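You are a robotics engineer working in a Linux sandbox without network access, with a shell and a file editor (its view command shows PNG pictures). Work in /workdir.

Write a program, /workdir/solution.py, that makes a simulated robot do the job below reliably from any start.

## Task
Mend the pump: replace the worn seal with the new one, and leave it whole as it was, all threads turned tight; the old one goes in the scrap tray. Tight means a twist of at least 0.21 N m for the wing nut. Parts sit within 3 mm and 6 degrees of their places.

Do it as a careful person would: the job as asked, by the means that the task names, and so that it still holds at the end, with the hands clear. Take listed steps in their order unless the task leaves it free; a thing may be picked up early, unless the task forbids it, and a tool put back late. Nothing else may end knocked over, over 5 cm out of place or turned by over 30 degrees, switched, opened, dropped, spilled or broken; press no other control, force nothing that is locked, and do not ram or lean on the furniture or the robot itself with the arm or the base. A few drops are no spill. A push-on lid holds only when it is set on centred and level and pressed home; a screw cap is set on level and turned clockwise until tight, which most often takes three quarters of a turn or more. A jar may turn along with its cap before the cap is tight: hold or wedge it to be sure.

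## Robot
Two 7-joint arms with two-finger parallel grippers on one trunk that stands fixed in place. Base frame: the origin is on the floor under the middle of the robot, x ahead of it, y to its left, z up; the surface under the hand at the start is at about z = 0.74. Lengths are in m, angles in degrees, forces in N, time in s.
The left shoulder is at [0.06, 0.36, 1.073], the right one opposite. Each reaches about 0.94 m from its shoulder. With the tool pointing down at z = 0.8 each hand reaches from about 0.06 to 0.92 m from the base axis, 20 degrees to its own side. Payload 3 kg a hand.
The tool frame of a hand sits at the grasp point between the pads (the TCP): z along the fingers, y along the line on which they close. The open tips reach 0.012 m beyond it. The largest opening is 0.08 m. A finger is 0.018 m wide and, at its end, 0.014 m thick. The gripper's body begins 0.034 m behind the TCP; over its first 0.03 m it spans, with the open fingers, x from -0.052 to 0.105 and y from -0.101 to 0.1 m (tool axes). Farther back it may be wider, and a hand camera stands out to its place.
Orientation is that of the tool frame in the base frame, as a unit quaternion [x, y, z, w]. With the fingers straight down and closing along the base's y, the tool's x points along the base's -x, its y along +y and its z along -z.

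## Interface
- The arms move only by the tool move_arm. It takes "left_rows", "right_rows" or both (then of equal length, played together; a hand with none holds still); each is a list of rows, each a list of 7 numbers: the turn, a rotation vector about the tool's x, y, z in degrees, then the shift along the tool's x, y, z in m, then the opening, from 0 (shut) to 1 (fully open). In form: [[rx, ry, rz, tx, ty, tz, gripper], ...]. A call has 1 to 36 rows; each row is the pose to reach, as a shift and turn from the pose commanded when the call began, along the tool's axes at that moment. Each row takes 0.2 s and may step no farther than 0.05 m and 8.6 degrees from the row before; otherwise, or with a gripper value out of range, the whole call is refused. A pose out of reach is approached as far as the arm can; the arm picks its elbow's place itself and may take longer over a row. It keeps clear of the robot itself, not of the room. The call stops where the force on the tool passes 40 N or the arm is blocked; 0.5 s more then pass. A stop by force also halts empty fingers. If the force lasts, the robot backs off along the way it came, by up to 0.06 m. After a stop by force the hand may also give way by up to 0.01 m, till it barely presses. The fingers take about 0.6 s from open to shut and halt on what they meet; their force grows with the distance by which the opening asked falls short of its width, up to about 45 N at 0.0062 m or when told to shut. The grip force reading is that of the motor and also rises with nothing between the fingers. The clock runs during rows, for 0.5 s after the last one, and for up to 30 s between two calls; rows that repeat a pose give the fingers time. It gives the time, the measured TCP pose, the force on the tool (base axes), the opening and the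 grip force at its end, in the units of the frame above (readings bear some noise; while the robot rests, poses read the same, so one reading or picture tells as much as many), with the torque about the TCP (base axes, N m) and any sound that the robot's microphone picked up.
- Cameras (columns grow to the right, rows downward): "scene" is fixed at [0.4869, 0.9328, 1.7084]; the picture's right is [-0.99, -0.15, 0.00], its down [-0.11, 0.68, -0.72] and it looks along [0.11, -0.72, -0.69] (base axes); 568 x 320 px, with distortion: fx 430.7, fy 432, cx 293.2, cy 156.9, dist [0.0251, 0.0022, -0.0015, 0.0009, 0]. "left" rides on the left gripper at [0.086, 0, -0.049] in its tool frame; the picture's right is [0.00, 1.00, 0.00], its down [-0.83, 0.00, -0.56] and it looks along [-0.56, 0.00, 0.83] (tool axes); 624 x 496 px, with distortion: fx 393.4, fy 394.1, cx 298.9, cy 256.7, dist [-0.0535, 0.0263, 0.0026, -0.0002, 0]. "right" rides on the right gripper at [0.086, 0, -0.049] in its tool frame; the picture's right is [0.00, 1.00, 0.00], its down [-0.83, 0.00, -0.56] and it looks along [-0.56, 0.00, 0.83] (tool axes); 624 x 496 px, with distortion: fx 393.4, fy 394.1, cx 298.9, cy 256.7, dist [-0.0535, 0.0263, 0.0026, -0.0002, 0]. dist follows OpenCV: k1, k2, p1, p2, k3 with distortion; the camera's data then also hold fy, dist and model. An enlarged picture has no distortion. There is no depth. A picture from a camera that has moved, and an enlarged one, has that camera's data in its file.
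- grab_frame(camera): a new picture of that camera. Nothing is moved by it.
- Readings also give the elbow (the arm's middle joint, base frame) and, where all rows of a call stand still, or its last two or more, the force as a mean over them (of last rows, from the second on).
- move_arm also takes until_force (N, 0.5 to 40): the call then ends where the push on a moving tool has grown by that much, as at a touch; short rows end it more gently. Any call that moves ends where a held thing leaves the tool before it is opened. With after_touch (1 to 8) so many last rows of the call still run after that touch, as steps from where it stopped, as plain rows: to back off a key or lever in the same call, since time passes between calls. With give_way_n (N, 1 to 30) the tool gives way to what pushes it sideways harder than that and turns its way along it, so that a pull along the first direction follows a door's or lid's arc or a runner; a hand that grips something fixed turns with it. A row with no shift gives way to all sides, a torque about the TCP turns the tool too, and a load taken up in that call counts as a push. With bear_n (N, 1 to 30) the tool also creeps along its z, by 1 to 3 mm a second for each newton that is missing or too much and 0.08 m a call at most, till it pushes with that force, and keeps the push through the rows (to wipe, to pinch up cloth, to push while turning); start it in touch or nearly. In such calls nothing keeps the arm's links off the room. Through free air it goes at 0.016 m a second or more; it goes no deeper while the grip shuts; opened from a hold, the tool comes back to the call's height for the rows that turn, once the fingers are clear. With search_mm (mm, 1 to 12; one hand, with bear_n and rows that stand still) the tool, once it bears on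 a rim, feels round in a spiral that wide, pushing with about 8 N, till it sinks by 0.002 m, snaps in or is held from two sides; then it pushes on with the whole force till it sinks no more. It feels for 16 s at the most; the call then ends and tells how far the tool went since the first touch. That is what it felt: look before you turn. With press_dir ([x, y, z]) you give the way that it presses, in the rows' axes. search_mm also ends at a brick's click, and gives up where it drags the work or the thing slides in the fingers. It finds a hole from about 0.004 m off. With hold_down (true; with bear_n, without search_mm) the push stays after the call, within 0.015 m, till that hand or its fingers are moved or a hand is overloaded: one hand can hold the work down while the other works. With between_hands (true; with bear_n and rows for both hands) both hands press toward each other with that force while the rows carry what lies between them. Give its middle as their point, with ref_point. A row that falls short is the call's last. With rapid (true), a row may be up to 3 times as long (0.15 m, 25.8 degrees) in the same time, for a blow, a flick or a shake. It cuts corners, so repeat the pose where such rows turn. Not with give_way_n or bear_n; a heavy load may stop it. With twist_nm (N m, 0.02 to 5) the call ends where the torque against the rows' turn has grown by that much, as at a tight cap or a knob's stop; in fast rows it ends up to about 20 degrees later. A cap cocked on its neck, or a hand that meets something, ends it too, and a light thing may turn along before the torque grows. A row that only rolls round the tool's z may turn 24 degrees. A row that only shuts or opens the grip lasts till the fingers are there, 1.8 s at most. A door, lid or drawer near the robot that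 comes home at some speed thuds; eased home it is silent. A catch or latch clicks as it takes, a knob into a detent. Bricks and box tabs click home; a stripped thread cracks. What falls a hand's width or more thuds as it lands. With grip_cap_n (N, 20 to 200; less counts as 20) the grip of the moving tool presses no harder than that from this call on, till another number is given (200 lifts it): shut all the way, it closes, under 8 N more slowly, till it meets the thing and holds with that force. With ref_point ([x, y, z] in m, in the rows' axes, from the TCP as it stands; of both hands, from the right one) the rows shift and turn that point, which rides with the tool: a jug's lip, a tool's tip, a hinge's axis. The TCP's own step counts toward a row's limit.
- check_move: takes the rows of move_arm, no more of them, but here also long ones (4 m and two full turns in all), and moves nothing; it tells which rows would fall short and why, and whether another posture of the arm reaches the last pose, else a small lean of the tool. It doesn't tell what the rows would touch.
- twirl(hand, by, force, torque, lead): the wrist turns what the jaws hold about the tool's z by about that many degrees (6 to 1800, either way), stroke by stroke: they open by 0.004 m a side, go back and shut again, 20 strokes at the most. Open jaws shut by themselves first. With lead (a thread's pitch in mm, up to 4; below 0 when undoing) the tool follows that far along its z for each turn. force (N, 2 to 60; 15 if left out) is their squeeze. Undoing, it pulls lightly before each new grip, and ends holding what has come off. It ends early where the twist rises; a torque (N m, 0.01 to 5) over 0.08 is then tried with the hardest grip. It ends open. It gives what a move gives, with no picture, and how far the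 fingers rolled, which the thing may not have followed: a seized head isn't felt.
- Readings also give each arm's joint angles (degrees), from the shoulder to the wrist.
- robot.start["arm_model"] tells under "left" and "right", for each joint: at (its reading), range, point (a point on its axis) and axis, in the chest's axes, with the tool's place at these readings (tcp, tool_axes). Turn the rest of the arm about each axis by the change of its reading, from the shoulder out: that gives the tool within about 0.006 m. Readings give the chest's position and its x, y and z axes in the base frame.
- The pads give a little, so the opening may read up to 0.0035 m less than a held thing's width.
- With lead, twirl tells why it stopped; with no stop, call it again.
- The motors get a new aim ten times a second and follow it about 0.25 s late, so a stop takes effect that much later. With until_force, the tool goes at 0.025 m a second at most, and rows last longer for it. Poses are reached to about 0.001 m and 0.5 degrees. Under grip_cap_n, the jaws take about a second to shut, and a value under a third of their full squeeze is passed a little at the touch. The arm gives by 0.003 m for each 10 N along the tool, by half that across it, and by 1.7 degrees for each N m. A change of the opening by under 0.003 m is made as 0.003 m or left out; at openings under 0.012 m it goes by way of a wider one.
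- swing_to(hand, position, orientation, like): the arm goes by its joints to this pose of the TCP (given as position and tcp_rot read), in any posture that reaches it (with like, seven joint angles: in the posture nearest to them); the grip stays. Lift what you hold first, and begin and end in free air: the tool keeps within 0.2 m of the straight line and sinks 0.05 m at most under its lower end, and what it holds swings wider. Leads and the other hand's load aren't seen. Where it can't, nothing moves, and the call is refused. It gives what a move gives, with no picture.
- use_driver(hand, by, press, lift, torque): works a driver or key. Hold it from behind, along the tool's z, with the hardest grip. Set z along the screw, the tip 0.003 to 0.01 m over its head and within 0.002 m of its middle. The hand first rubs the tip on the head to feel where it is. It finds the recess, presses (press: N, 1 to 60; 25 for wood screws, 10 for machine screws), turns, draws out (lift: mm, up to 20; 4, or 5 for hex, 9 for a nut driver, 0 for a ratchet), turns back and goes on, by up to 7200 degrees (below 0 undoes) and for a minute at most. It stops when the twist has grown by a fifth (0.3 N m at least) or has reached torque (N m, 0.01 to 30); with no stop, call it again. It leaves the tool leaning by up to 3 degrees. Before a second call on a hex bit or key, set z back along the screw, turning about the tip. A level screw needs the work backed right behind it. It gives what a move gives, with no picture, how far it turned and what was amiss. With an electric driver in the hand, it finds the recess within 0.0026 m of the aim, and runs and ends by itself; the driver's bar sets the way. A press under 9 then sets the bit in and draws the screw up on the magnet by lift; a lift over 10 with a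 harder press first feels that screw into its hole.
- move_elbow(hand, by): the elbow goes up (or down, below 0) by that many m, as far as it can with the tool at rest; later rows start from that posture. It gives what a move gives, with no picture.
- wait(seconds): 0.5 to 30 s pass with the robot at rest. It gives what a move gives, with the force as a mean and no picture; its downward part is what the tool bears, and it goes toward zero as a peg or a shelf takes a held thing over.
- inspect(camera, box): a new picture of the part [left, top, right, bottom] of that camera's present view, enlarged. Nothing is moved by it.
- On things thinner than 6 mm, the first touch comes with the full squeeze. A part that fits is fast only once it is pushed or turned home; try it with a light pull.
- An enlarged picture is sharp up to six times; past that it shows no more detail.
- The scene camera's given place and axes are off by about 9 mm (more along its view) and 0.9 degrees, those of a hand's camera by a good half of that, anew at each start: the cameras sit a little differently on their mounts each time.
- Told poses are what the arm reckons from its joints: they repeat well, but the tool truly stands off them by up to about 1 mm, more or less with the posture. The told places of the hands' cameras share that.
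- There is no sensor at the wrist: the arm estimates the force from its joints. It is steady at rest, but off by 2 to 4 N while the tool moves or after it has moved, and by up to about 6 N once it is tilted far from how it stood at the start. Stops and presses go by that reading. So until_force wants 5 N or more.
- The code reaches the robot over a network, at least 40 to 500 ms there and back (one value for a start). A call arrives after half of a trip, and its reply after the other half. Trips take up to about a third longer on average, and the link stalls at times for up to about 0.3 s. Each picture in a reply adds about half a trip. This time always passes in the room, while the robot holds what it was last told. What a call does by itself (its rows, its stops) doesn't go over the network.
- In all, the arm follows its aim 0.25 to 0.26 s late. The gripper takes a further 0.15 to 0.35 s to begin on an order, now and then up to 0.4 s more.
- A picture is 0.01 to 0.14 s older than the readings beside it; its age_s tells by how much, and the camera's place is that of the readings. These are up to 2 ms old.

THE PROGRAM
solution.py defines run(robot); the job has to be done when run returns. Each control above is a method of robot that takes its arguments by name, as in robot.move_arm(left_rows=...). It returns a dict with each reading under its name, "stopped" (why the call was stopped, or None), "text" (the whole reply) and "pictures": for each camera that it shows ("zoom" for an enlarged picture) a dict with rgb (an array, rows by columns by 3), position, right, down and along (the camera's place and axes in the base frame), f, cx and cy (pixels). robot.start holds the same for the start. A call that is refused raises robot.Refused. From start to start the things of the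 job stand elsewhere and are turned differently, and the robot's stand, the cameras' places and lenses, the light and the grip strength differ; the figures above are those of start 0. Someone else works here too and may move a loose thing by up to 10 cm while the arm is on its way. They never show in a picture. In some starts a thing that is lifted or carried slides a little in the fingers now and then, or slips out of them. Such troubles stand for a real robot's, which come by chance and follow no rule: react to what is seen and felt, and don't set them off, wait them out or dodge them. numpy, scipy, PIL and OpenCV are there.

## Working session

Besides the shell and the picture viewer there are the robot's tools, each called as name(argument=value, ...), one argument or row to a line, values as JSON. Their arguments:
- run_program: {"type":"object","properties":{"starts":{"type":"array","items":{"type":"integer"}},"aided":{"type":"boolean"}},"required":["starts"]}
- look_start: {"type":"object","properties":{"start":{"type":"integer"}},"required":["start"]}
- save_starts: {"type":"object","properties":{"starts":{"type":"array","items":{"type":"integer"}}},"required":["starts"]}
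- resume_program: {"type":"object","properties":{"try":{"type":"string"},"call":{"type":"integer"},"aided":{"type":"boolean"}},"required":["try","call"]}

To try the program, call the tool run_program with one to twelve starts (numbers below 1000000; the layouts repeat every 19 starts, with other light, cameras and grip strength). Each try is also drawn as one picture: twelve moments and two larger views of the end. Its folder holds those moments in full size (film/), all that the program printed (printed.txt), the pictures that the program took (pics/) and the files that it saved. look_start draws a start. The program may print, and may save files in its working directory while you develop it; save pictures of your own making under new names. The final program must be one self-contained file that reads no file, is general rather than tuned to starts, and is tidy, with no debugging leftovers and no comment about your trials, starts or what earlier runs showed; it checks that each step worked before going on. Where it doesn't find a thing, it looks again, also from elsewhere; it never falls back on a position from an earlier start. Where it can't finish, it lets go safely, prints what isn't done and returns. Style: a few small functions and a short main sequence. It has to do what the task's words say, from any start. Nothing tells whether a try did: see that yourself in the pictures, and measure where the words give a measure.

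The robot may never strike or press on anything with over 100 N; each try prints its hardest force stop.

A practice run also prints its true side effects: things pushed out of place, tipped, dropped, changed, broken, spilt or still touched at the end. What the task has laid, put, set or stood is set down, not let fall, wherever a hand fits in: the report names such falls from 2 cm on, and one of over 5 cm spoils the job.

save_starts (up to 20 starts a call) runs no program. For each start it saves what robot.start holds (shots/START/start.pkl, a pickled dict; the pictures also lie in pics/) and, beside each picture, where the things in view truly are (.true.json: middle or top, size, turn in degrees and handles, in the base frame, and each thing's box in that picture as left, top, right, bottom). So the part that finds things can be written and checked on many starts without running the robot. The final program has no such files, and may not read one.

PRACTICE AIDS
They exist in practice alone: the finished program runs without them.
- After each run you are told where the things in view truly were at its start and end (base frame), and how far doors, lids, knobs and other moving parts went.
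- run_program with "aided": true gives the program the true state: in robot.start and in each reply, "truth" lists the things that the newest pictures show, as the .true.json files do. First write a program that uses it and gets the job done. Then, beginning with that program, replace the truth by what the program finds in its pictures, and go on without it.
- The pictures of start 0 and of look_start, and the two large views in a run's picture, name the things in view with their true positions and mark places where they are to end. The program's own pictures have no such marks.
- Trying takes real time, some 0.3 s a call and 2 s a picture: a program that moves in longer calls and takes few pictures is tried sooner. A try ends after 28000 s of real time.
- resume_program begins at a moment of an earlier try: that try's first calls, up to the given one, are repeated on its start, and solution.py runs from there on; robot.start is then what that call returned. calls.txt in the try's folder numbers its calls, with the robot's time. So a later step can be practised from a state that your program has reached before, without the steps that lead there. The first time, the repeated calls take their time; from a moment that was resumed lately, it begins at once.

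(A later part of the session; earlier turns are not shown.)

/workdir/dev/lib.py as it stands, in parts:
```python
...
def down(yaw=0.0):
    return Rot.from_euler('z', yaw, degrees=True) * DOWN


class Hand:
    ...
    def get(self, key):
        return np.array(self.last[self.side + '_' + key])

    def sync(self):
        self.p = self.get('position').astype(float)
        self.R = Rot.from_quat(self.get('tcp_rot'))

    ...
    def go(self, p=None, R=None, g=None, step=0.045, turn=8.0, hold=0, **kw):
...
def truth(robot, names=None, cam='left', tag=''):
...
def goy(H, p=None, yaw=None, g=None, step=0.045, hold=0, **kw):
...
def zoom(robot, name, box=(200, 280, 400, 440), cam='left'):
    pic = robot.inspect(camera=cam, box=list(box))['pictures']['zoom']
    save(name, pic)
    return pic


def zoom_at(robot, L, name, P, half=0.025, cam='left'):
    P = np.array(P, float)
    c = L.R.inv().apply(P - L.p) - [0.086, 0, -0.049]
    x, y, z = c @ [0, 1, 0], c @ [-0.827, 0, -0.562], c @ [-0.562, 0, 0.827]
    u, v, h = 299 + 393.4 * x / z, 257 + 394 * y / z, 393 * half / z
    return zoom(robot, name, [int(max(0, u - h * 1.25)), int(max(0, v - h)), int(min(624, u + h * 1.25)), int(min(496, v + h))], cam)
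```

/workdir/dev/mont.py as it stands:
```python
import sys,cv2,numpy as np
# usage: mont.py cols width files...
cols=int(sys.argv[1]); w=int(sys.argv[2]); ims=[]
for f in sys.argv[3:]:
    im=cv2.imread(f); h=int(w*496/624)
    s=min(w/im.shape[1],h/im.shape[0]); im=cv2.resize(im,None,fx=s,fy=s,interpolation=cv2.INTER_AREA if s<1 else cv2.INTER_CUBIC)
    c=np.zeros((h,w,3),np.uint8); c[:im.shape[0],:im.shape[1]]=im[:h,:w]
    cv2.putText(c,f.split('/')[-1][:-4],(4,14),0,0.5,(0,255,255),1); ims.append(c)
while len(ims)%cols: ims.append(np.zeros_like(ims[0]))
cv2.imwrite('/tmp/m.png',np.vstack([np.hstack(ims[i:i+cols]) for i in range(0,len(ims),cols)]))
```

resume_program(
  try="runs/016_start0",
  call=263,
)

```text
start 0: the program ran to its end; ended at 665 s after 22 calls; force stops 0; side effects: ps nut is still touched; picture: runs/018_start0/film.png
truly, at the start (base frame, m): new seal middle [0.571, -0.064, 0.747], turned 117.0 degrees; three eared casing middle [0.676, 0.16, 0.823], turned -90.0 degrees; impeller retainer middle [0.675, 0.16, 0.828], turned -90.0 degrees; wing nut middle [0.726, 0.16, 0.826], turned -90.0 degrees; wing nut middle [0.653, 0.206, 0.826], turned -90.0 degrees; wing nut middle [0.653, 0.114, 0.826], turned -90.0 degrees; scrap top [0.723, 0.007, 0.744], turned -88.0 degrees; scrap tray middle [0.723, 0.007, 0.751], turned -88.0 degrees; leaflet middle [0.931, 0.111, 0.873], turned -102.0 degrees
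truly, at the end (base frame, m): three eared casing middle [0.677, 0.16, 0.823], turned -90.0 degrees; wing nut middle [0.62, 0.331, 0.748], turned 0.0 degrees; wing nut middle [0.653, 0.206, 0.826], turned -35.0 degrees; wing nut middle [0.561, 0.331, 0.748], turned 0.0 degrees; worn seal middle [0.499, 0.161, 0.747], turned -89.0 degrees; scrap top [0.723, 0.006, 0.744], turned -88.0 degrees; scrap tray middle [0.723, 0.006, 0.751], turned -88.0 degrees; leaflet middle [0.931, 0.111, 0.873], turned -102.0 degrees
63 63.9 0.52 0.0023 {}
53 54.3 0.68 0.0023 {}
43 44.2 0.83 0.0027 {}
33 34.6 0.94 0.0043 {}
23 24.5 1.07 0.0062 {}
13 14.6 1.1 0.0078 {}
3 4.9 1.08 0.009 {}
-7 -5.0 1.12 0.0109 {}
-17 -14.8 1.3 0.0121 {}
-27 -24.6 1.45 0.0133 {}
-37 -34.2 1.51 0.0144 {}
-47 -44.0 1.67 0.0152 {}
-57 -53.7 1.82 0.0164 {}
-67 -63.6 1.9 0.0172 {}
-77 -73.6 2.06 0.0179 {}
-87 -86.6 0.35 0.0059 {}
```

```bash
cd /workdir && cat > dev/e1.py <<'EOF'
def run(robot):
    L = Hand(robot, 'left'); L.sync(); L.yaw = 0; L.R = down(0); L.g = 0
    base = set(L.last)
    def say(tag):
        print(tag, L.get('position'), 'cmd', L.p.round(4), L.get('wrist_force'), L.get('finger_gap'), L.last['stopped'], {k: L.last[k] for k in set(L.last) - base})
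    say('start')
    L.p = np.array([0.6757, 0.160, 0.8276])
    for k in range(7):
        goy(L, L.p - [0, 0, 0.002]); say('push')
        if L.last['stopped']: break
    goy(L, L.get('position'))
    truth(robot, ['retainer'])
    for k in range(3):
        goy(L, L.p + [0, 0, 0.0015]); say('pull')
EOF
cat dev/lib.py dev/e1.py > solution.py
```

```text
(no output)
```

resume_program(
  try="runs/015_start0",
  call=201,
  aided=true,
)

```text
start 0: the program ran to its end; ended at 505 s after 11 calls; force stops 1, the hardest at 41 N; side effects: ps keeper is still touched; picture: runs/019_start0/film.png
truly, at the start (base frame, m): new seal middle [0.571, -0.064, 0.747], turned 117.0 degrees; three eared casing middle [0.676, 0.16, 0.823], turned -90.0 degrees; impeller retainer middle [0.675, 0.16, 0.828], turned -90.0 degrees; wing nut middle [0.726, 0.16, 0.826], turned -90.0 degrees; wing nut middle [0.653, 0.206, 0.826], turned -90.0 degrees; wing nut middle [0.653, 0.114, 0.826], turned -90.0 degrees; scrap top [0.723, 0.007, 0.744], turned -88.0 degrees; scrap tray middle [0.723, 0.007, 0.751], turned -88.0 degrees; leaflet middle [0.931, 0.111, 0.873], turned -102.0 degrees
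truly, at the end (base frame, m): vaned impeller middle [0.675, 0.16, 0.812], turned -93.0 degrees; three eared casing middle [0.701, 0.359, 0.771], turned -90.0 degrees; impeller retainer middle [0.675, 0.16, 0.829], turned -90.0 degrees; wing nut middle [0.62, 0.331, 0.748], turned 0.0 degrees; wing nut middle [0.5, 0.33, 0.748], turned 0.0 degrees; wing nut middle [0.561, 0.331, 0.748], turned 0.0 degrees; worn seal middle [0.499, 0.161, 0.747], turned -89.0 degrees; scrap top [0.723, 0.006, 0.744], turned -88.0 degrees; scrap tray middle [0.723, 0.006, 0.751], turned -88.0 degrees; leaflet middle [0.931, 0.111, 0.873], turned -102.0 degrees
start [0.676  0.1597 0.8376] cmd [0.676  0.1597 0.8376] [-8.5  0.6 21.4] 0.0172 None {}
push [0.676  0.1598 0.8374] cmd [0.6757 0.16   0.8256] [-10.   1.  25.] 0.0172 None {}
push [0.6757 0.1598 0.8357] cmd [0.6757 0.16   0.8236] [-10.4   1.6  26.3] 0.0172 None {'heard': 'snap'}
push [0.6759 0.1598 0.8353] cmd [0.6757 0.16   0.8216] [-11.2   2.   28.7] 0.0172 None {}
push [0.6759 0.1598 0.8352] cmd [0.6757 0.16   0.8196] [-13.8   2.8  33.7] 0.0172 None {}
push [0.6761 0.1598 0.8352] cmd [0.6757 0.16   0.8176] [-14.5   2.8  35.8] 0.0172 None {}
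push [0.6761 0.1599 0.8352] cmd [0.6761 0.1599 0.8352] [-4.1 -1.   3.1] 0.0172 stopped in row 1 (left hand): the force on the tool passed its limit at 41 N (the readings are from after the stop); the commanded pose is now the measured one {'stopped in row 1 (left hand)': 'the force on the tool passed its limit at 41 N (the readings are from after the stop); the commanded pose is now the measured one'}
  TRUTH  impeller retainer [0.675, 0.16, 0.828] yaw -90.0 tilt 2 z [0.822, 0.835]
pull [0.676  0.1598 0.8352] cmd [0.6761 0.1599 0.8367] [-2.3 -0.7 -0.6] 0.0172 None {}
pull [0.676  0.1599 0.8353] cmd [0.6761 0.1599 0.8382] [-2.8 -1.  -3.5] 0.0172 None {}
pull [0.676  0.1599 0.8352] cmd [0.6761 0.1599 0.8397] [-2.9 -1.3 -6.5] 0.0172 None {}
```

```bash
cd /workdir && cat > dev/e1.py <<'EOF'
def seal(robot):
    for cam in ('left', 'right', 'scene'):
        for t in robot.grab_frame(camera=cam)['truth']:
            if t['name'] == 'new seal':
                return t


def run(robot):
    L = Hand(robot, 'left'); L.yaw = 0
    t0 = [t for t in robot.start['truth'] if t['name'] == 'new seal']
    spots = [[0.45, 0.15], [0.50, 0.38], [0.45, 0.25], [0.55, 0.36], [0.45, 0.15]]
    t = t0[0] if t0 else seal(robot)
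    for k, q in enumerate(spots):
        s = np.array(t['centre'][:2] + [0])
        goy(L, [*L.p[:2], 0.93]); goy(L, s + [0, 0, 0.93], g=0.5)
        t = seal(robot)
        if np.linalg.norm(np.array(t['centre'][:2]) - s[:2]) > 0.002:
            print(k, 'MOVED', s, t['centre'], t['yaw'], t['tilt']); s = np.array(t['centre'][:2] + [0])
            goy(L, s + [0, 0, 0.93])
        goy(L, s + [0, 0, 0.77]); goy(L, s + [0, 0, 0.757], step=0.005); goy(L, g=0)
        if L.get('finger_gap') < 0.02:
            t = seal(robot); print(k, 'MISSED', s, t['centre']); goy(L, g=0.5); continue
        off0 = np.array(t['centre']) - L.get('position')
        for p in ([*s[:2], 0.90], [*q, 0.90], [*q, 0.78]):
            goy(L, p)
            t = seal(robot)
            off = np.array(t['centre']) - L.get('position')
            if np.abs(off - off0).max() > 0.0016 or L.last['stopped'] or t['tilt'] > 2:
                print(k, 'SLID', p, (off - off0).round(4), t['centre'], t['tilt'], L.get('finger_gap'), L.last['clock'], L.last['stopped'], L.last.get('heard')); off0 = off
            if L.get('finger_gap') < 0.02: break
        else:
            goy(L, [*q, 0.75], step=0.002, until_force=5)
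        goy(L, g=0.5)
        t = seal(robot)
        if t['centre'][2] < 0.7 or t['tilt'] > 10: print('lost', t); return
EOF
cat dev/lib.py dev/e1.py > solution.py
```

```text
(no output)
```

run_program(
  starts=[4,5,13,14,23,24,32,33],
  aided=true,
)

```text
start 4: the program ran to its end; ended at 86 s after 75 calls; force stops 0; side effects: none; picture: runs/020_start4/film.png
truly, at the start (base frame, m): new seal middle [0.691, -0.028, 0.747], turned 32.0 degrees; three eared casing middle [0.676, 0.16, 0.823], turned -90.0 degrees; impeller retainer middle [0.675, 0.16, 0.828], turned -90.0 degrees; wing nut middle [0.726, 0.16, 0.826], turned -90.0 degrees; wing nut middle [0.653, 0.206, 0.826], turned -90.0 degrees; wing nut middle [0.653, 0.114, 0.826], turned -90.0 degrees; scrap top [0.548, 0.119, 0.744], turned 92.0 degrees; scrap tray middle [0.548, 0.119, 0.751], turned 92.0 degrees
truly, at the end (base frame, m): new seal middle [0.45, 0.157, 0.747], turned 29.0 degrees; three eared casing middle [0.676, 0.16, 0.823], turned -90.0 degrees; impeller retainer middle [0.675, 0.16, 0.828], turned -90.0 degrees; wing nut middle [0.726, 0.16, 0.826], turned -90.0 degrees; wing nut middle [0.653, 0.206, 0.826], turned -90.0 degrees; wing nut middle [0.653, 0.114, 0.826], turned -90.0 degrees; scrap top [0.548, 0.119, 0.744], turned 92.0 degrees; scrap tray middle [0.548, 0.119, 0.751], turned 92.0 degrees; leaflet middle [0.894, 0.183, 0.873], turned -89.0 degrees

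start 5: the program ran to its end; ended at 87 s after 75 calls; force stops 0; side effects: none; picture: runs/020_start5/film.png
truly, at the start (base frame, m): new seal middle [0.511, 0.159, 0.747], turned 53.0 degrees; three eared casing middle [0.626, 0.21, 0.823], turned -90.0 degrees; impeller retainer middle [0.625, 0.21, 0.828], turned -90.0 degrees; wing nut middle [0.676, 0.21, 0.826], turned -90.0 degrees; wing nut middle [0.603, 0.256, 0.826], turned -90.0 degrees; wing nut middle [0.603, 0.164, 0.826], turned -90.0 degrees; scrap top [0.62, -0.009, 0.744], turned 46.0 degrees; scrap tray middle [0.62, -0.009, 0.751], turned 46.0 degrees
truly, at the end (base frame, m): new seal middle [0.45, 0.15, 0.747], turned 55.0 degrees; three eared casing middle [0.626, 0.21, 0.823], turned -90.0 degrees; impeller retainer middle [0.625, 0.21, 0.828], turned -90.0 degrees; wing nut middle [0.676, 0.21, 0.826], turned -90.0 degrees; wing nut middle [0.603, 0.256, 0.826], turned -90.0 degrees; wing nut middle [0.603, 0.164, 0.826], turned -90.0 degrees; scrap top [0.62, -0.009, 0.744], turned 46.0 degrees; scrap tray middle [0.62, -0.009, 0.751], turned 46.0 degrees; leaflet middle [0.887, 0.101, 0.873], turned -99.0 degrees
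4 SLID [0.45, 0.15, 0.78] [-0.0001 -0.0002 -0.0018] [0.45, 0.15, 0.769] 0 0.0229 82.0 None None

start 13: the program ran to its end; ended at 98 s after 75 calls; force stops 3, the hardest at 40 N; side effects: none; picture: runs/020_start13/film.png
truly, at the start (base frame, m): new seal middle [0.609, 0.214, 0.747], turned 60.0 degrees; three eared casing middle [0.626, 0.06, 0.823], turned -90.0 degrees; impeller retainer middle [0.625, 0.06, 0.828], turned -90.0 degrees; wing nut middle [0.676, 0.06, 0.826], turned -90.0 degrees; wing nut middle [0.603, 0.106, 0.826], turned -90.0 degrees; wing nut middle [0.603, 0.014, 0.826], turned -90.0 degrees; scrap top [0.685, -0.19, 0.744], turned -90.0 degrees; scrap tray middle [0.685, -0.19, 0.751], turned -90.0 degrees
truly, at the end (base frame, m): new seal middle [0.451, 0.15, 0.747], turned 67.0 degrees; three eared casing middle [0.626, 0.06, 0.823], turned -90.0 degrees; wing nut middle [0.676, 0.06, 0.826], turned -90.0 degrees; wing nut middle [0.603, 0.106, 0.826], turned -91.0 degrees; wing nut middle [0.603, 0.014, 0.826], turned -90.0 degrees; scrap top [0.685, -0.19, 0.744], turned -90.0 degrees; scrap tray middle [0.685, -0.19, 0.751], turned -90.0 degrees; leaflet middle [0.851, 0.148, 0.873], turned -82.0 degrees
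0 SLID [np.float64(0.609), np.float64(0.214), 0.9] [0.0006 0.0059 0.0005] [0.608, 0.215, 0.887] 2 0.0215 10.7 None None

start 14: the program ran to its end; ended at 55 s after 54 calls; force stops 8, the hardest at 49 N; side effects: none; picture: runs/020_start14/film.png
truly, at the start (base frame, m): new seal middle [0.607, 0.007, 0.747], turned 66.0 degrees; three eared casing middle [0.626, 0.16, 0.823], turned -90.0 degrees; impeller retainer middle [0.625, 0.16, 0.828], turned -90.0 degrees; wing nut middle [0.676, 0.16, 0.826], turned -90.0 degrees; wing nut middle [0.603, 0.206, 0.826], turned -90.0 degrees; wing nut middle [0.603, 0.114, 0.826], turned -90.0 degrees; scrap top [0.685, -0.09, 0.744], turned -90.0 degrees; scrap tray middle [0.685, -0.09, 0.751], turned -90.0 degrees
truly, at the end (base frame, m): new seal middle [0.451, 0.151, 0.747], turned 70.0 degrees; three eared casing middle [0.626, 0.16, 0.823], turned -90.0 degrees; impeller retainer middle [0.625, 0.16, 0.828], turned -90.0 degrees; wing nut middle [0.676, 0.16, 0.826], turned -90.0 degrees; wing nut middle [0.603, 0.206, 0.826], turned -90.0 degrees; wing nut middle [0.603, 0.114, 0.826], turned -85.0 degrees; scrap top [0.685, -0.09, 0.744], turned -90.0 degrees; scrap tray middle [0.685, -0.09, 0.751], turned -90.0 degrees; leaflet middle [0.902, 0.129, 0.873], turned -92.0 degrees
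0 MISSED [0.607 0.007 0.   ] [0.607, 0.007, 0.747]
1 MISSED [0.607 0.007 0.   ] [0.607, 0.007, 0.747]
2 MISSED [0.607 0.007 0.   ] [0.607, 0.007, 0.747]
3 SLID [np.float64(0.607), np.float64(0.007), 0.9] [-0.0004  0.0013  0.0027] [0.604, -0.002, 0.812] 11 0.022 33.6 None None
3 SLID [0.55, 0.36, 0.9] [ 0.0002  0.0005 -0.0011] [0.547, 0.347, 0.866] 11 0.022 36.1 None None
3 SLID [0.55, 0.36, 0.78] [ 0.0007 -0.0007  0.0008] [0.552, 0.366, 0.749] 10 0.022 37.6 None None
4 SLID [np.float64(0.551), np.float64(0.367), 0.9] [ 0.0009 -0.0001  0.0016] [0.546, 0.345, 0.89] 11 0.022 48.3 None None
4 SLID [0.45, 0.15, 0.9] [ 0.0002  0.0002 -0.0005] [0.446, 0.131, 0.851] 11 0.022 50.3 None None
4 SLID [0.45, 0.15, 0.78] [-0.0001 -0.0007  0.0018] [0.451, 0.147, 0.749] 7 0.022 52.0 stopped in row 3 (left hand): the force on the tool passed its limit at 40 N (the readings are from after the stop); the commanded pose is now the measured one None

start 23: the program ran to its end; ended at 91 s after 75 calls; force stops 1, the hardest at 40 N; side effects: none; picture: runs/020_start23/film.png
truly, at the start (base frame, m): new seal middle [0.691, -0.028, 0.747], turned 32.0 degrees; three eared casing middle [0.676, 0.16, 0.823], turned -90.0 degrees; wing nut middle [0.726, 0.16, 0.826], turned -90.0 degrees; wing nut middle [0.653, 0.206, 0.826], turned -90.0 degrees; wing nut middle [0.653, 0.114, 0.826], turned -90.0 degrees; scrap top [0.548, 0.119, 0.744], turned 92.0 degrees; scrap tray middle [0.548, 0.119, 0.751], turned 92.0 degrees
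truly, at the end (base frame, m): new seal middle [0.45, 0.15, 0.747], turned 22.0 degrees; three eared casing middle [0.676, 0.16, 0.823], turned -90.0 degrees; wing nut middle [0.726, 0.16, 0.826], turned -90.0 degrees; wing nut middle [0.653, 0.206, 0.826], turned -90.0 degrees; wing nut middle [0.653, 0.114, 0.826], turned -90.0 degrees; scrap top [0.548, 0.119, 0.744], turned 92.0 degrees; scrap tray middle [0.548, 0.119, 0.751], turned 92.0 degrees; leaflet middle [0.894, 0.183, 0.873], turned -89.0 degrees

start 24: the program ran to its end; ended at 90 s after 75 calls; force stops 0; side effects: none; picture: runs/020_start24/film.png
truly, at the start (base frame, m): new seal middle [0.511, 0.159, 0.747], turned 53.0 degrees; three eared casing middle [0.626, 0.21, 0.823], turned -90.0 degrees; impeller retainer middle [0.625, 0.21, 0.828], turned -90.0 degrees; wing nut middle [0.676, 0.21, 0.826], turned -90.0 degrees; wing nut middle [0.603, 0.256, 0.826], turned -90.0 degrees; wing nut middle [0.603, 0.164, 0.826], turned -90.0 degrees; scrap top [0.62, -0.009, 0.744], turned 46.0 degrees; scrap tray middle [0.62, -0.009, 0.751], turned 46.0 degrees; leaflet middle [0.887, 0.101, 0.873], turned -99.0 degrees
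truly, at the end (base frame, m): new seal middle [0.45, 0.151, 0.747], turned 56.0 degrees; three eared casing middle [0.626, 0.21, 0.823], turned -90.0 degrees; impeller retainer middle [0.625, 0.21, 0.828], turned -90.0 degrees; wing nut middle [0.676, 0.21, 0.826], turned -90.0 degrees; wing nut middle [0.603, 0.256, 0.826], turned -90.0 degrees; wing nut middle [0.603, 0.164, 0.826], turned -90.0 degrees; scrap top [0.62, -0.009, 0.744], turned 46.0 degrees; scrap tray middle [0.62, -0.009, 0.751], turned 46.0 degrees; leaflet middle [0.887, 0.101, 0.873], turned -99.0 degrees
4 SLID [np.float64(0.549), np.float64(0.361), 0.9] [-0.0007  0.0018  0.0005] [0.548, 0.362, 0.891] 0 0.0226 80.5 None None

start 32: the program ran to its end; ended at 83 s after 75 calls; force stops 1, the hardest at 40 N; side effects: none; picture: runs/020_start32/film.png
truly, at the start (base frame, m): new seal middle [0.609, 0.214, 0.747], turned 60.0 degrees; three eared casing middle [0.626, 0.06, 0.823], turned -90.0 degrees; wing nut middle [0.676, 0.06, 0.826], turned -90.0 degrees; wing nut middle [0.603, 0.106, 0.826], turned -90.0 degrees; wing nut middle [0.603, 0.014, 0.826], turned -90.0 degrees; scrap top [0.685, -0.19, 0.744], turned -90.0 degrees; scrap tray middle [0.685, -0.19, 0.751], turned -90.0 degrees
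truly, at the end (base frame, m): new seal middle [0.451, 0.15, 0.747], turned 94.0 degrees; three eared casing middle [0.626, 0.06, 0.823], turned -90.0 degrees; wing nut middle [0.676, 0.06, 0.826], turned -90.0 degrees; wing nut middle [0.603, 0.106, 0.826], turned -92.0 degrees; wing nut middle [0.603, 0.014, 0.826], turned -90.0 degrees; scrap top [0.685, -0.19, 0.744], turned -90.0 degrees; scrap tray middle [0.685, -0.19, 0.751], turned -90.0 degrees; leaflet middle [0.851, 0.148, 0.873], turned -82.0 degrees
0 SLID [np.float64(0.609), np.float64(0.214), 0.9] [-0.0003  0.0048  0.0004] [0.607, 0.214, 0.887] 3 0.0213 9.6 None None
0 SLID [0.45, 0.15, 0.9] [ 0.0004 -0.0001  0.0001] [0.449, 0.15, 0.887] 3 0.0213 11.1 None None
0 SLID [0.45, 0.15, 0.78] [ 0.      0.0007 -0.0004] [0.449, 0.15, 0.767] 3 0.0213 12.5 None None

start 33: the program ran to its end; ended at 72 s after 68 calls; force stops 0; side effects: none; picture: runs/020_start33/film.png
truly, at the start (base frame, m): new seal middle [0.607, 0.007, 0.747], turned 66.0 degrees; three eared casing middle [0.626, 0.16, 0.823], turned -90.0 degrees; impeller retainer middle [0.625, 0.16, 0.828], turned -90.0 degrees; wing nut middle [0.676, 0.16, 0.826], turned -90.0 degrees; wing nut middle [0.603, 0.206, 0.826], turned -90.0 degrees; wing nut middle [0.603, 0.114, 0.826], turned -90.0 degrees; scrap top [0.685, -0.09, 0.744], turned -90.0 degrees; scrap tray middle [0.685, -0.09, 0.751], turned -90.0 degrees; leaflet middle [0.902, 0.129, 0.873], turned -92.0 degrees
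truly, at the end (base frame, m): new seal middle [0.45, 0.15, 0.747], turned 68.0 degrees; three eared casing middle [0.626, 0.16, 0.823], turned -90.0 degrees; impeller retainer middle [0.625, 0.16, 0.828], turned -90.0 degrees; wing nut middle [0.676, 0.16, 0.826], turned -90.0 degrees; wing nut middle [0.603, 0.206, 0.826], turned -90.0 degrees; wing nut middle [0.603, 0.114, 0.826], turned -89.0 degrees; scrap top [0.685, -0.09, 0.744], turned -90.0 degrees; scrap tray middle [0.685, -0.09, 0.751], turned -90.0 degrees; leaflet middle [0.902, 0.129, 0.873], turned -92.0 degrees
0 SLID [np.float64(0.607), np.float64(0.007), 0.9] [ 0.0003 -0.0045  0.0001] [0.608, 0.007, 0.887] 2 0.0217 9.1 None None
3 MISSED [0.451 0.249 0.   ] [0.411, 0.306, 0.747]
```

```bash
cd /workdir
cat > dev/e1.py <<'EOF'
def run(robot):
    L = Hand(robot, 'left'); L.yaw = 0
    R = Hand(robot, 'right'); R.yaw = 0
    goy(R, [0.35, -0.42, 1.05])
    c = np.array([t for t in robot.start['truth'] if 'casing' in t['name']][0]['centre']) * [1, 1, 0] - [0.001, 0, 0]
    print(c)
    for i, p in enumerate([[0.55, 0.12, 1.10], [0.40, 0.28, 1.10], [0.40, -0.02, 1.10], c + [0.0, -0.14, 1.10], c + [0.0, 0.12, 1.10]]):
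        goy(L, p, hold=1)
        zoom(robot, 'wide%d' % i, [0, 0, 624, 496])
    for i, (z, yaw) in enumerate([(0.96, 0), (0.96, 75), (0.96, -75), (0.96, -150), (0.90, -120), (0.90, -30), (0.90, 60)]):
        goy(L, c + [0, 0, z], yaw, hold=1)
        zoom(robot, 'cal%d' % i, [130, 20, 470, 380] if z > 0.93 else [80, 0, 520, 400])
    goy(L, c + [0, 0, 0.9], 0, 0.6)
    goy(L, c + [0, 0, 0.845], hold=1); goy(L, g=0); print(L.get('position'), L.get('finger_gap')); goy(L, g=0.6)
    goy(L, c + [0, 0, 0.88]); goy(L, yaw=-90); goy(L, c + [0, 0, 0.853], hold=1); goy(L, g=0); print(L.get('position'), L.get('finger_gap')); goy(L, g=0.6)
    goy(L, c + [0, 0, 0.9])
    goy(L, c + [-0.1, 0.2, 0.9], 0, 0); goy(L, c + [-0.1, 0.2, 0.77]); goy(L, c + [-0.1, 0.2, 0.74], step=0.002, until_force=5); print('touch', L.get('position'))
    goy(L, L.p + [0, 0, 0.1])
    r = robot.swing_to(hand='left', position=[float(v) for v in c + [-0.1, 0.2, 0.85]], orientation=[0, 1, 0, 0], like=L.last['left_joint angles'])
    print(r['clock'] - L.last['clock'], r['left_position'], r['left_tcp_rot'], r['stopped'])
EOF
cat dev/lib.py dev/e1.py > solution.py
```

```text
(no output)
```

run_program(
  starts=[0,3,17,101,106,208],
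  aided=true,
)

```text
start 0: the program ran to its end; ended at 59 s after 40 calls; force stops 0; side effects: none; picture: runs/021_start0/film.png
truly, at the start (base frame, m): new seal middle [0.571, -0.064, 0.747], turned 117.0 degrees; three eared casing middle [0.676, 0.16, 0.823], turned -90.0 degrees; impeller retainer middle [0.675, 0.16, 0.828], turned -90.0 degrees; wing nut middle [0.726, 0.16, 0.826], turned -90.0 degrees; wing nut middle [0.653, 0.206, 0.826], turned -90.0 degrees; wing nut middle [0.653, 0.114, 0.826], turned -90.0 degrees; scrap top [0.723, 0.007, 0.744], turned -88.0 degrees; scrap tray middle [0.723, 0.007, 0.751], turned -88.0 degrees; leaflet middle [0.931, 0.111, 0.873], turned -102.0 degrees
truly, at the end (base frame, m): new seal middle [0.571, -0.064, 0.747], turned 117.0 degrees; three eared casing middle [0.676, 0.16, 0.823], turned -90.0 degrees; impeller retainer middle [0.675, 0.16, 0.828], turned -90.0 degrees; wing nut middle [0.726, 0.16, 0.826], turned -90.0 degrees; wing nut middle [0.653, 0.206, 0.826], turned -90.0 degrees; wing nut middle [0.653, 0.114, 0.826], turned -90.0 degrees; scrap top [0.723, 0.007, 0.744], turned -88.0 degrees; scrap tray middle [0.723, 0.007, 0.751], turned -88.0 degrees; leaflet middle [0.931, 0.111, 0.873], turned -102.0 degrees
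[0.675 0.16  0.   ]
[0.675  0.1602 0.8448] 0.0371
[0.6751 0.1602 0.8529] 0.0351
touch [0.5751 0.3598 0.7526]
1.1000000000000014 [0.5751, 0.3604, 0.8499] [-0.001, 1.0, -0.002, 0.001] None

start 3: the program ran to its end; ended at 48 s after 40 calls; force stops 0; side effects: none; picture: runs/021_start3/film.png
truly, at the start (base frame, m): new seal middle [0.814, 0.094, 0.747], turned 124.0 degrees; three eared casing middle [0.676, 0.11, 0.823], turned -90.0 degrees; wing nut middle [0.726, 0.11, 0.826], turned -90.0 degrees; wing nut middle [0.653, 0.156, 0.826], turned -90.0 degrees; wing nut middle [0.653, 0.064, 0.826], turned -90.0 degrees; scrap top [0.57, -0.021, 0.744], turned -33.0 degrees; scrap tray middle [0.57, -0.021, 0.751], turned -33.0 degrees
truly, at the end (base frame, m): new seal middle [0.814, 0.094, 0.747], turned 124.0 degrees; three eared casing middle [0.676, 0.11, 0.823], turned -90.0 degrees; impeller retainer middle [0.675, 0.11, 0.828], turned -90.0 degrees; wing nut middle [0.726, 0.11, 0.826], turned -90.0 degrees; wing nut middle [0.653, 0.156, 0.826], turned -90.0 degrees; wing nut middle [0.653, 0.064, 0.826], turned -90.0 degrees; scrap tray middle [0.57, -0.021, 0.751], turned -33.0 degrees
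[0.675 0.11  0.   ]
[0.675  0.11   0.8449] 0.0369
[0.6753 0.1104 0.8526] 0.0352
touch [0.5751 0.3105 0.7525]
0.7999999999999972 [0.5751, 0.3096, 0.8501] [0.001, 1.0, -0.001, 0.002] None

start 17: the program ran to its end; ended at 56 s after 40 calls; force stops 2, the hardest at 52 N; side effects: none; picture: runs/021_start17/film.png
truly, at the start (base frame, m): new seal middle [0.801, -0.073, 0.747], turned -151.0 degrees; three eared casing middle [0.776, 0.11, 0.823], turned -90.0 degrees; wing nut middle [0.826, 0.11, 0.826], turned -90.0 degrees; wing nut middle [0.753, 0.156, 0.826], turned -90.0 degrees; wing nut middle [0.753, 0.064, 0.826], turned -90.0 degrees; scrap top [0.69, -0.092, 0.744], turned -100.0 degrees; scrap tray middle [0.69, -0.092, 0.751], turned -100.0 degrees
truly, at the end (base frame, m): new seal middle [0.801, -0.073, 0.747], turned -151.0 degrees; three eared casing middle [0.776, 0.11, 0.823], turned -90.0 degrees; wing nut middle [0.826, 0.11, 0.826], turned -90.0 degrees; wing nut middle [0.753, 0.156, 0.826], turned -90.0 degrees; wing nut middle [0.753, 0.064, 0.826], turned -90.0 degrees; scrap top [0.69, -0.092, 0.744], turned -100.0 degrees; leaflet middle [1.034, 0.121, 0.873], turned -90.0 degrees; scrap tray middle [0.69, -0.092, 0.751], turned -100.0 degrees
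[0.775 0.11  0.   ]
[0.7225 0.1121 0.8448] 0.0
[0.7235 0.1116 0.865 ] 0.0
touch [0.6683 0.312  0.7528]
1.1000000000000014 [0.6748, 0.3102, 0.8502] [-0.002, 1.0, 0.001, 0.0] None

start 101: the program ran to its end; ended at 54 s after 40 calls; force stops 0; side effects: none; picture: runs/021_start101/film.png
truly, at the start (base frame, m): new seal middle [0.67, 0.148, 0.747], turned -25.0 degrees; three eared casing middle [0.626, 0.06, 0.823], turned -90.0 degrees; impeller retainer middle [0.625, 0.06, 0.828], turned -90.0 degrees; wing nut middle [0.676, 0.06, 0.826], turned -90.0 degrees; wing nut middle [0.603, 0.106, 0.826], turned -90.0 degrees; wing nut middle [0.603, 0.014, 0.826], turned -90.0 degrees; scrap top [0.602, -0.1, 0.744], turned -124.0 degrees; scrap tray middle [0.602, -0.1, 0.751], turned -124.0 degrees; leaflet middle [0.876, -0.073, 0.873], turned -80.0 degrees
truly, at the end (base frame, m): new seal middle [0.67, 0.148, 0.747], turned -25.0 degrees; three eared casing middle [0.626, 0.06, 0.823], turned -90.0 degrees; impeller retainer middle [0.625, 0.06, 0.828], turned -90.0 degrees; wing nut middle [0.676, 0.06, 0.826], turned -90.0 degrees; wing nut middle [0.603, 0.106, 0.826], turned -90.0 degrees; wing nut middle [0.603, 0.014, 0.826], turned -90.0 degrees; scrap top [0.602, -0.1, 0.744], turned -124.0 degrees; scrap tray middle [0.602, -0.1, 0.751], turned -124.0 degrees
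[0.625 0.06  0.   ]
[0.6249 0.0605 0.8455] 0.0368
[0.625  0.0604 0.8534] 0.0352
touch [0.5247 0.2605 0.7525]
0.8999999999999986 [0.5248, 0.2604, 0.8501] [0.0, 1.0, 0.0, 0.0] None

start 106: the program ran to its end; ended at 62 s after 40 calls; force stops 0; side effects: none; picture: runs/021_start106/film.png
truly, at the start (base frame, m): new seal middle [0.657, 0.157, 0.747], turned 103.0 degrees; three eared casing middle [0.726, 0.01, 0.823], turned -90.0 degrees; impeller retainer middle [0.725, 0.01, 0.828], turned -90.0 degrees; wing nut middle [0.776, 0.01, 0.826], turned -90.0 degrees; wing nut middle [0.703, 0.056, 0.826], turned -90.0 degrees; wing nut middle [0.703, -0.036, 0.826], turned -90.0 degrees; scrap top [0.601, -0.11, 0.744], turned -14.0 degrees; scrap tray middle [0.601, -0.11, 0.751], turned -14.0 degrees
truly, at the end (base frame, m): new seal middle [0.657, 0.157, 0.747], turned 103.0 degrees; three eared casing middle [0.726, 0.01, 0.823], turned -90.0 degrees; impeller retainer middle [0.725, 0.01, 0.828], turned -90.0 degrees; wing nut middle [0.776, 0.01, 0.826], turned -90.0 degrees; wing nut middle [0.703, 0.056, 0.826], turned -90.0 degrees; wing nut middle [0.703, -0.036, 0.826], turned -90.0 degrees; scrap top [0.601, -0.11, 0.744], turned -14.0 degrees; scrap tray middle [0.601, -0.11, 0.751], turned -14.0 degrees
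[0.725 0.01  0.   ]
[0.6675 0.0294 0.8448] 0.0
[0.6672 0.0296 0.8523] 0.0
touch [0.5673 0.2295 0.7524]
1.3999999999999986 [0.6251, 0.2093, 0.8504] [-0.001, 1.0, -0.002, -0.002] None

start 208: the program ran to its end; ended at 65 s after 40 calls; force stops 0; side effects: none; picture: runs/021_start208/film.png
truly, at the start (base frame, m): new seal middle [0.712, 0.161, 0.747], turned -147.0 degrees; three eared casing middle [0.626, 0.11, 0.823], turned -90.0 degrees; impeller retainer middle [0.625, 0.11, 0.828], turned -90.0 degrees; wing nut middle [0.676, 0.11, 0.826], turned -90.0 degrees; wing nut middle [0.603, 0.156, 0.826], turned -90.0 degrees; wing nut middle [0.603, 0.064, 0.826], turned -90.0 degrees; scrap top [0.6, -0.091, 0.744], turned 92.0 degrees; scrap tray middle [0.6, -0.091, 0.751], turned 92.0 degrees; leaflet middle [0.88, 0.183, 0.873], turned -80.0 degrees
truly, at the end (base frame, m): new seal middle [0.712, 0.161, 0.747], turned -147.0 degrees; three eared casing middle [0.626, 0.11, 0.823], turned -90.0 degrees; impeller retainer middle [0.625, 0.11, 0.828], turned -90.0 degrees; wing nut middle [0.676, 0.11, 0.826], turned -90.0 degrees; wing nut middle [0.603, 0.156, 0.826], turned -90.0 degrees; wing nut middle [0.603, 0.064, 0.826], turned -90.0 degrees; scrap top [0.6, -0.091, 0.744], turned 92.0 degrees; leaflet middle [0.88, 0.183, 0.873], turned -80.0 degrees; scrap tray middle [0.6, -0.091, 0.751], turned 92.0 degrees
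[0.625 0.11  0.   ]
[0.6253 0.1101 0.8449] 0.0371
[0.6255 0.1103 0.8529] 0.035
touch [0.5251 0.3103 0.7525]
1.1999999999999957 [0.5254, 0.3097, 0.8501] [-0.001, 1.0, -0.001, -0.001] None
```

```bash
cd /workdir/runs; python3 ../dev/mont.py 4 420 021_start0/wide0.png 021_start3/wide1.png 021_start17/wide2.png 021_start101/wide3.png 021_start106/wide4.png 021_start208/wide0.png 021_start0/cal0.png 021_start3/cal1.png 021_start17/cal3.png 021_start101/cal4.png 021_start106/cal5.png 021_start208/cal6.png
```

```text
(no output)
```

View /tmp/m.png

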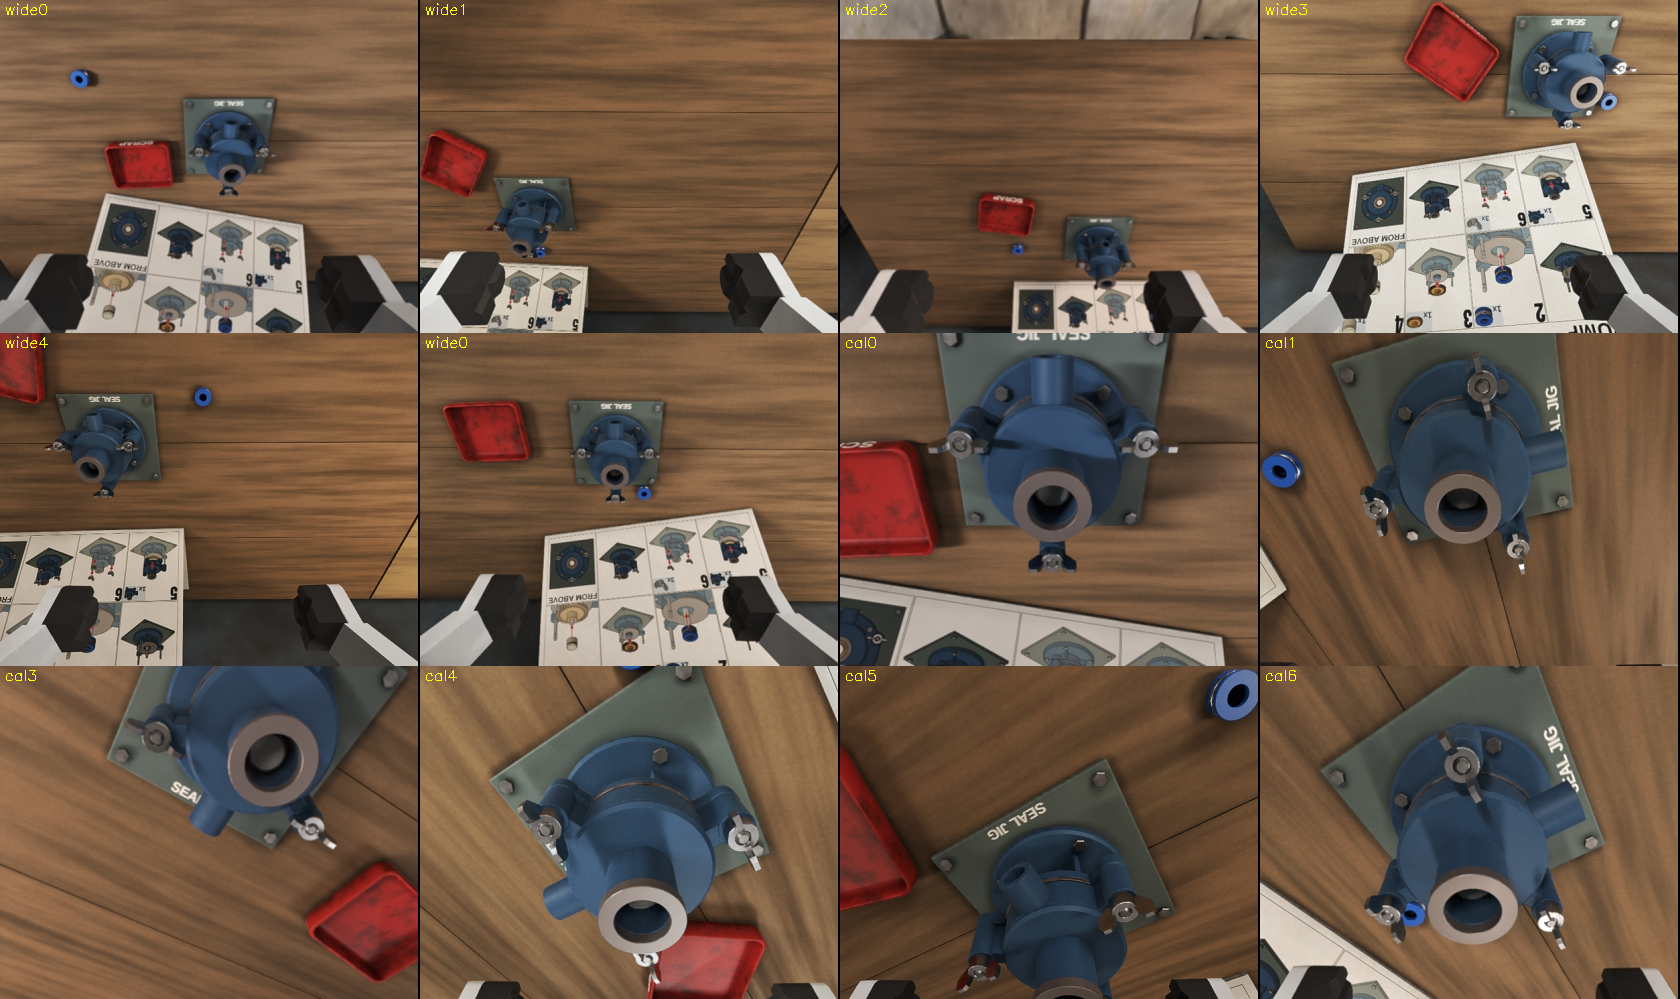

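```bash
cd /workdir
cat > dev/e1.py <<'EOF'
def run(robot):
    L = Hand(robot, 'left'); L.yaw = 0
    c = np.array([0.6757, 0.160, 0.0])
    L.p = c + [0, 0, 0.871]; L.R = down(0); L.g = 0.4
    goy(L, c + [0, 0, 0.93], g=1.0)
    things = dict(pump=([0.675, 0.16, 0.80], 0.07, 0.11), casing=([0.701, 0.359, 0.77], 0.07, 0.12), nut=([0.561, 0.331, 0.748], 0.018, 0.09), ret=([0.5, 0.25, 0.747], 0.016, 0.09),
                  imp=([0.5, 0.161, 0.76], 0.035, 0.09), seal=([0.571, -0.064, 0.747], 0.018, 0.09))
    for name, (p, half, h) in things.items():
        p = np.array(p)
        goy(L, [*L.p[:2], 0.92]); goy(L, [*p[:2], 0.92])
        for i, yaw in enumerate((0, -120, 70)):
            off = down(yaw).apply([-0.04 if half < 0.05 else 0, 0, 0])
            goy(L, p + off + [0, 0, h], yaw, hold=1)
            zoom_at(robot, L, '%s%d' % (name, i), p, half)
        goy(L, [*p[:2], 0.92]); goy(L, yaw=0)
        if name in ('casing', 'pump'):
            L.go(p + [-0.07, 0, 0.07], Rot.from_euler('y', -25, degrees=True) * down(0), hold=1)
            zoom_at(robot, L, '%s3' % name, p, half * 0.8)
            L.go([*p[:2], 0.92], down(0))
        elif name == 'nut':
            goy(L, [*p[:2], 0.92], -90); goy(L, p + [0, -0.01, 0.03], hold=1)
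            zoom_at(robot, L, '%s3' % name, p, half)
            goy(L, [*p[:2], 0.92], 0)
        else:
            goy(L, p + [-0.02, 0, 0.03], hold=1)
            zoom_at(robot, L, '%s3' % name, p, half)
    R = Hand(robot, 'right')
    m = np.array([0.45, 0.1, 0.95])
    goy(L, [*L.p[:2], 0.95]); goy(L, m, 0, 0.3)
    R.go(m + [0, -0.2, -0.06], Rot.from_euler('x', 70, degrees=True) * down(90), hold=1)
    zoom(robot, 'hand0', [150, 100, 450, 400], 'right')
    goy(L, m, 90, hold=1)
    zoom(robot, 'hand1', [100, 100, 500, 400], 'right')
EOF
cat dev/lib.py dev/e1.py > solution.py
```

```text
(no output)
```

resume_program(
  try="runs/008_start0",
  call=117,
)

```text
start 0: the program ran to its end; ended at 502 s after 83 calls; force stops 0; side effects: none; picture: runs/022_start0/film.png
truly, at the start (base frame, m): new seal middle [0.571, -0.064, 0.747], turned 117.0 degrees; three eared casing middle [0.676, 0.16, 0.823], turned -90.0 degrees; impeller retainer middle [0.675, 0.16, 0.828], turned -90.0 degrees; wing nut middle [0.726, 0.16, 0.826], turned -90.0 degrees; wing nut middle [0.653, 0.206, 0.826], turned -90.0 degrees; wing nut middle [0.653, 0.114, 0.826], turned -90.0 degrees; scrap top [0.723, 0.007, 0.744], turned -88.0 degrees; scrap tray middle [0.723, 0.007, 0.751], turned -88.0 degrees; leaflet middle [0.931, 0.111, 0.873], turned -102.0 degrees
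truly, at the end (base frame, m): new seal middle [0.571, -0.064, 0.747], turned 117.0 degrees; vaned impeller middle [0.5, 0.161, 0.763], turned -89.0 degrees; three eared casing middle [0.701, 0.359, 0.771], turned -90.0 degrees; impeller retainer middle [0.5, 0.25, 0.747], turned -90.0 degrees; wing nut middle [0.62, 0.331, 0.748], turned 0.0 degrees; wing nut middle [0.5, 0.33, 0.748], turned 0.0 degrees; wing nut middle [0.561, 0.331, 0.748], turned 0.0 degrees; worn seal middle [0.5, 0.161, 0.747], turned -89.0 degrees; scrap top [0.723, 0.007, 0.744], turned -88.0 degrees; scrap tray middle [0.723, 0.007, 0.751], turned -88.0 degrees
```

```bash
cd /workdir/runs/022_start0; python3 ../../dev/mont.py 4 440 pump3.png casing3.png casing1.png nut3.png nut0.png nut1.png ret3.png imp3.png seal3.png seal1.png hand0.png hand1.png
```

```text
(no output)
```

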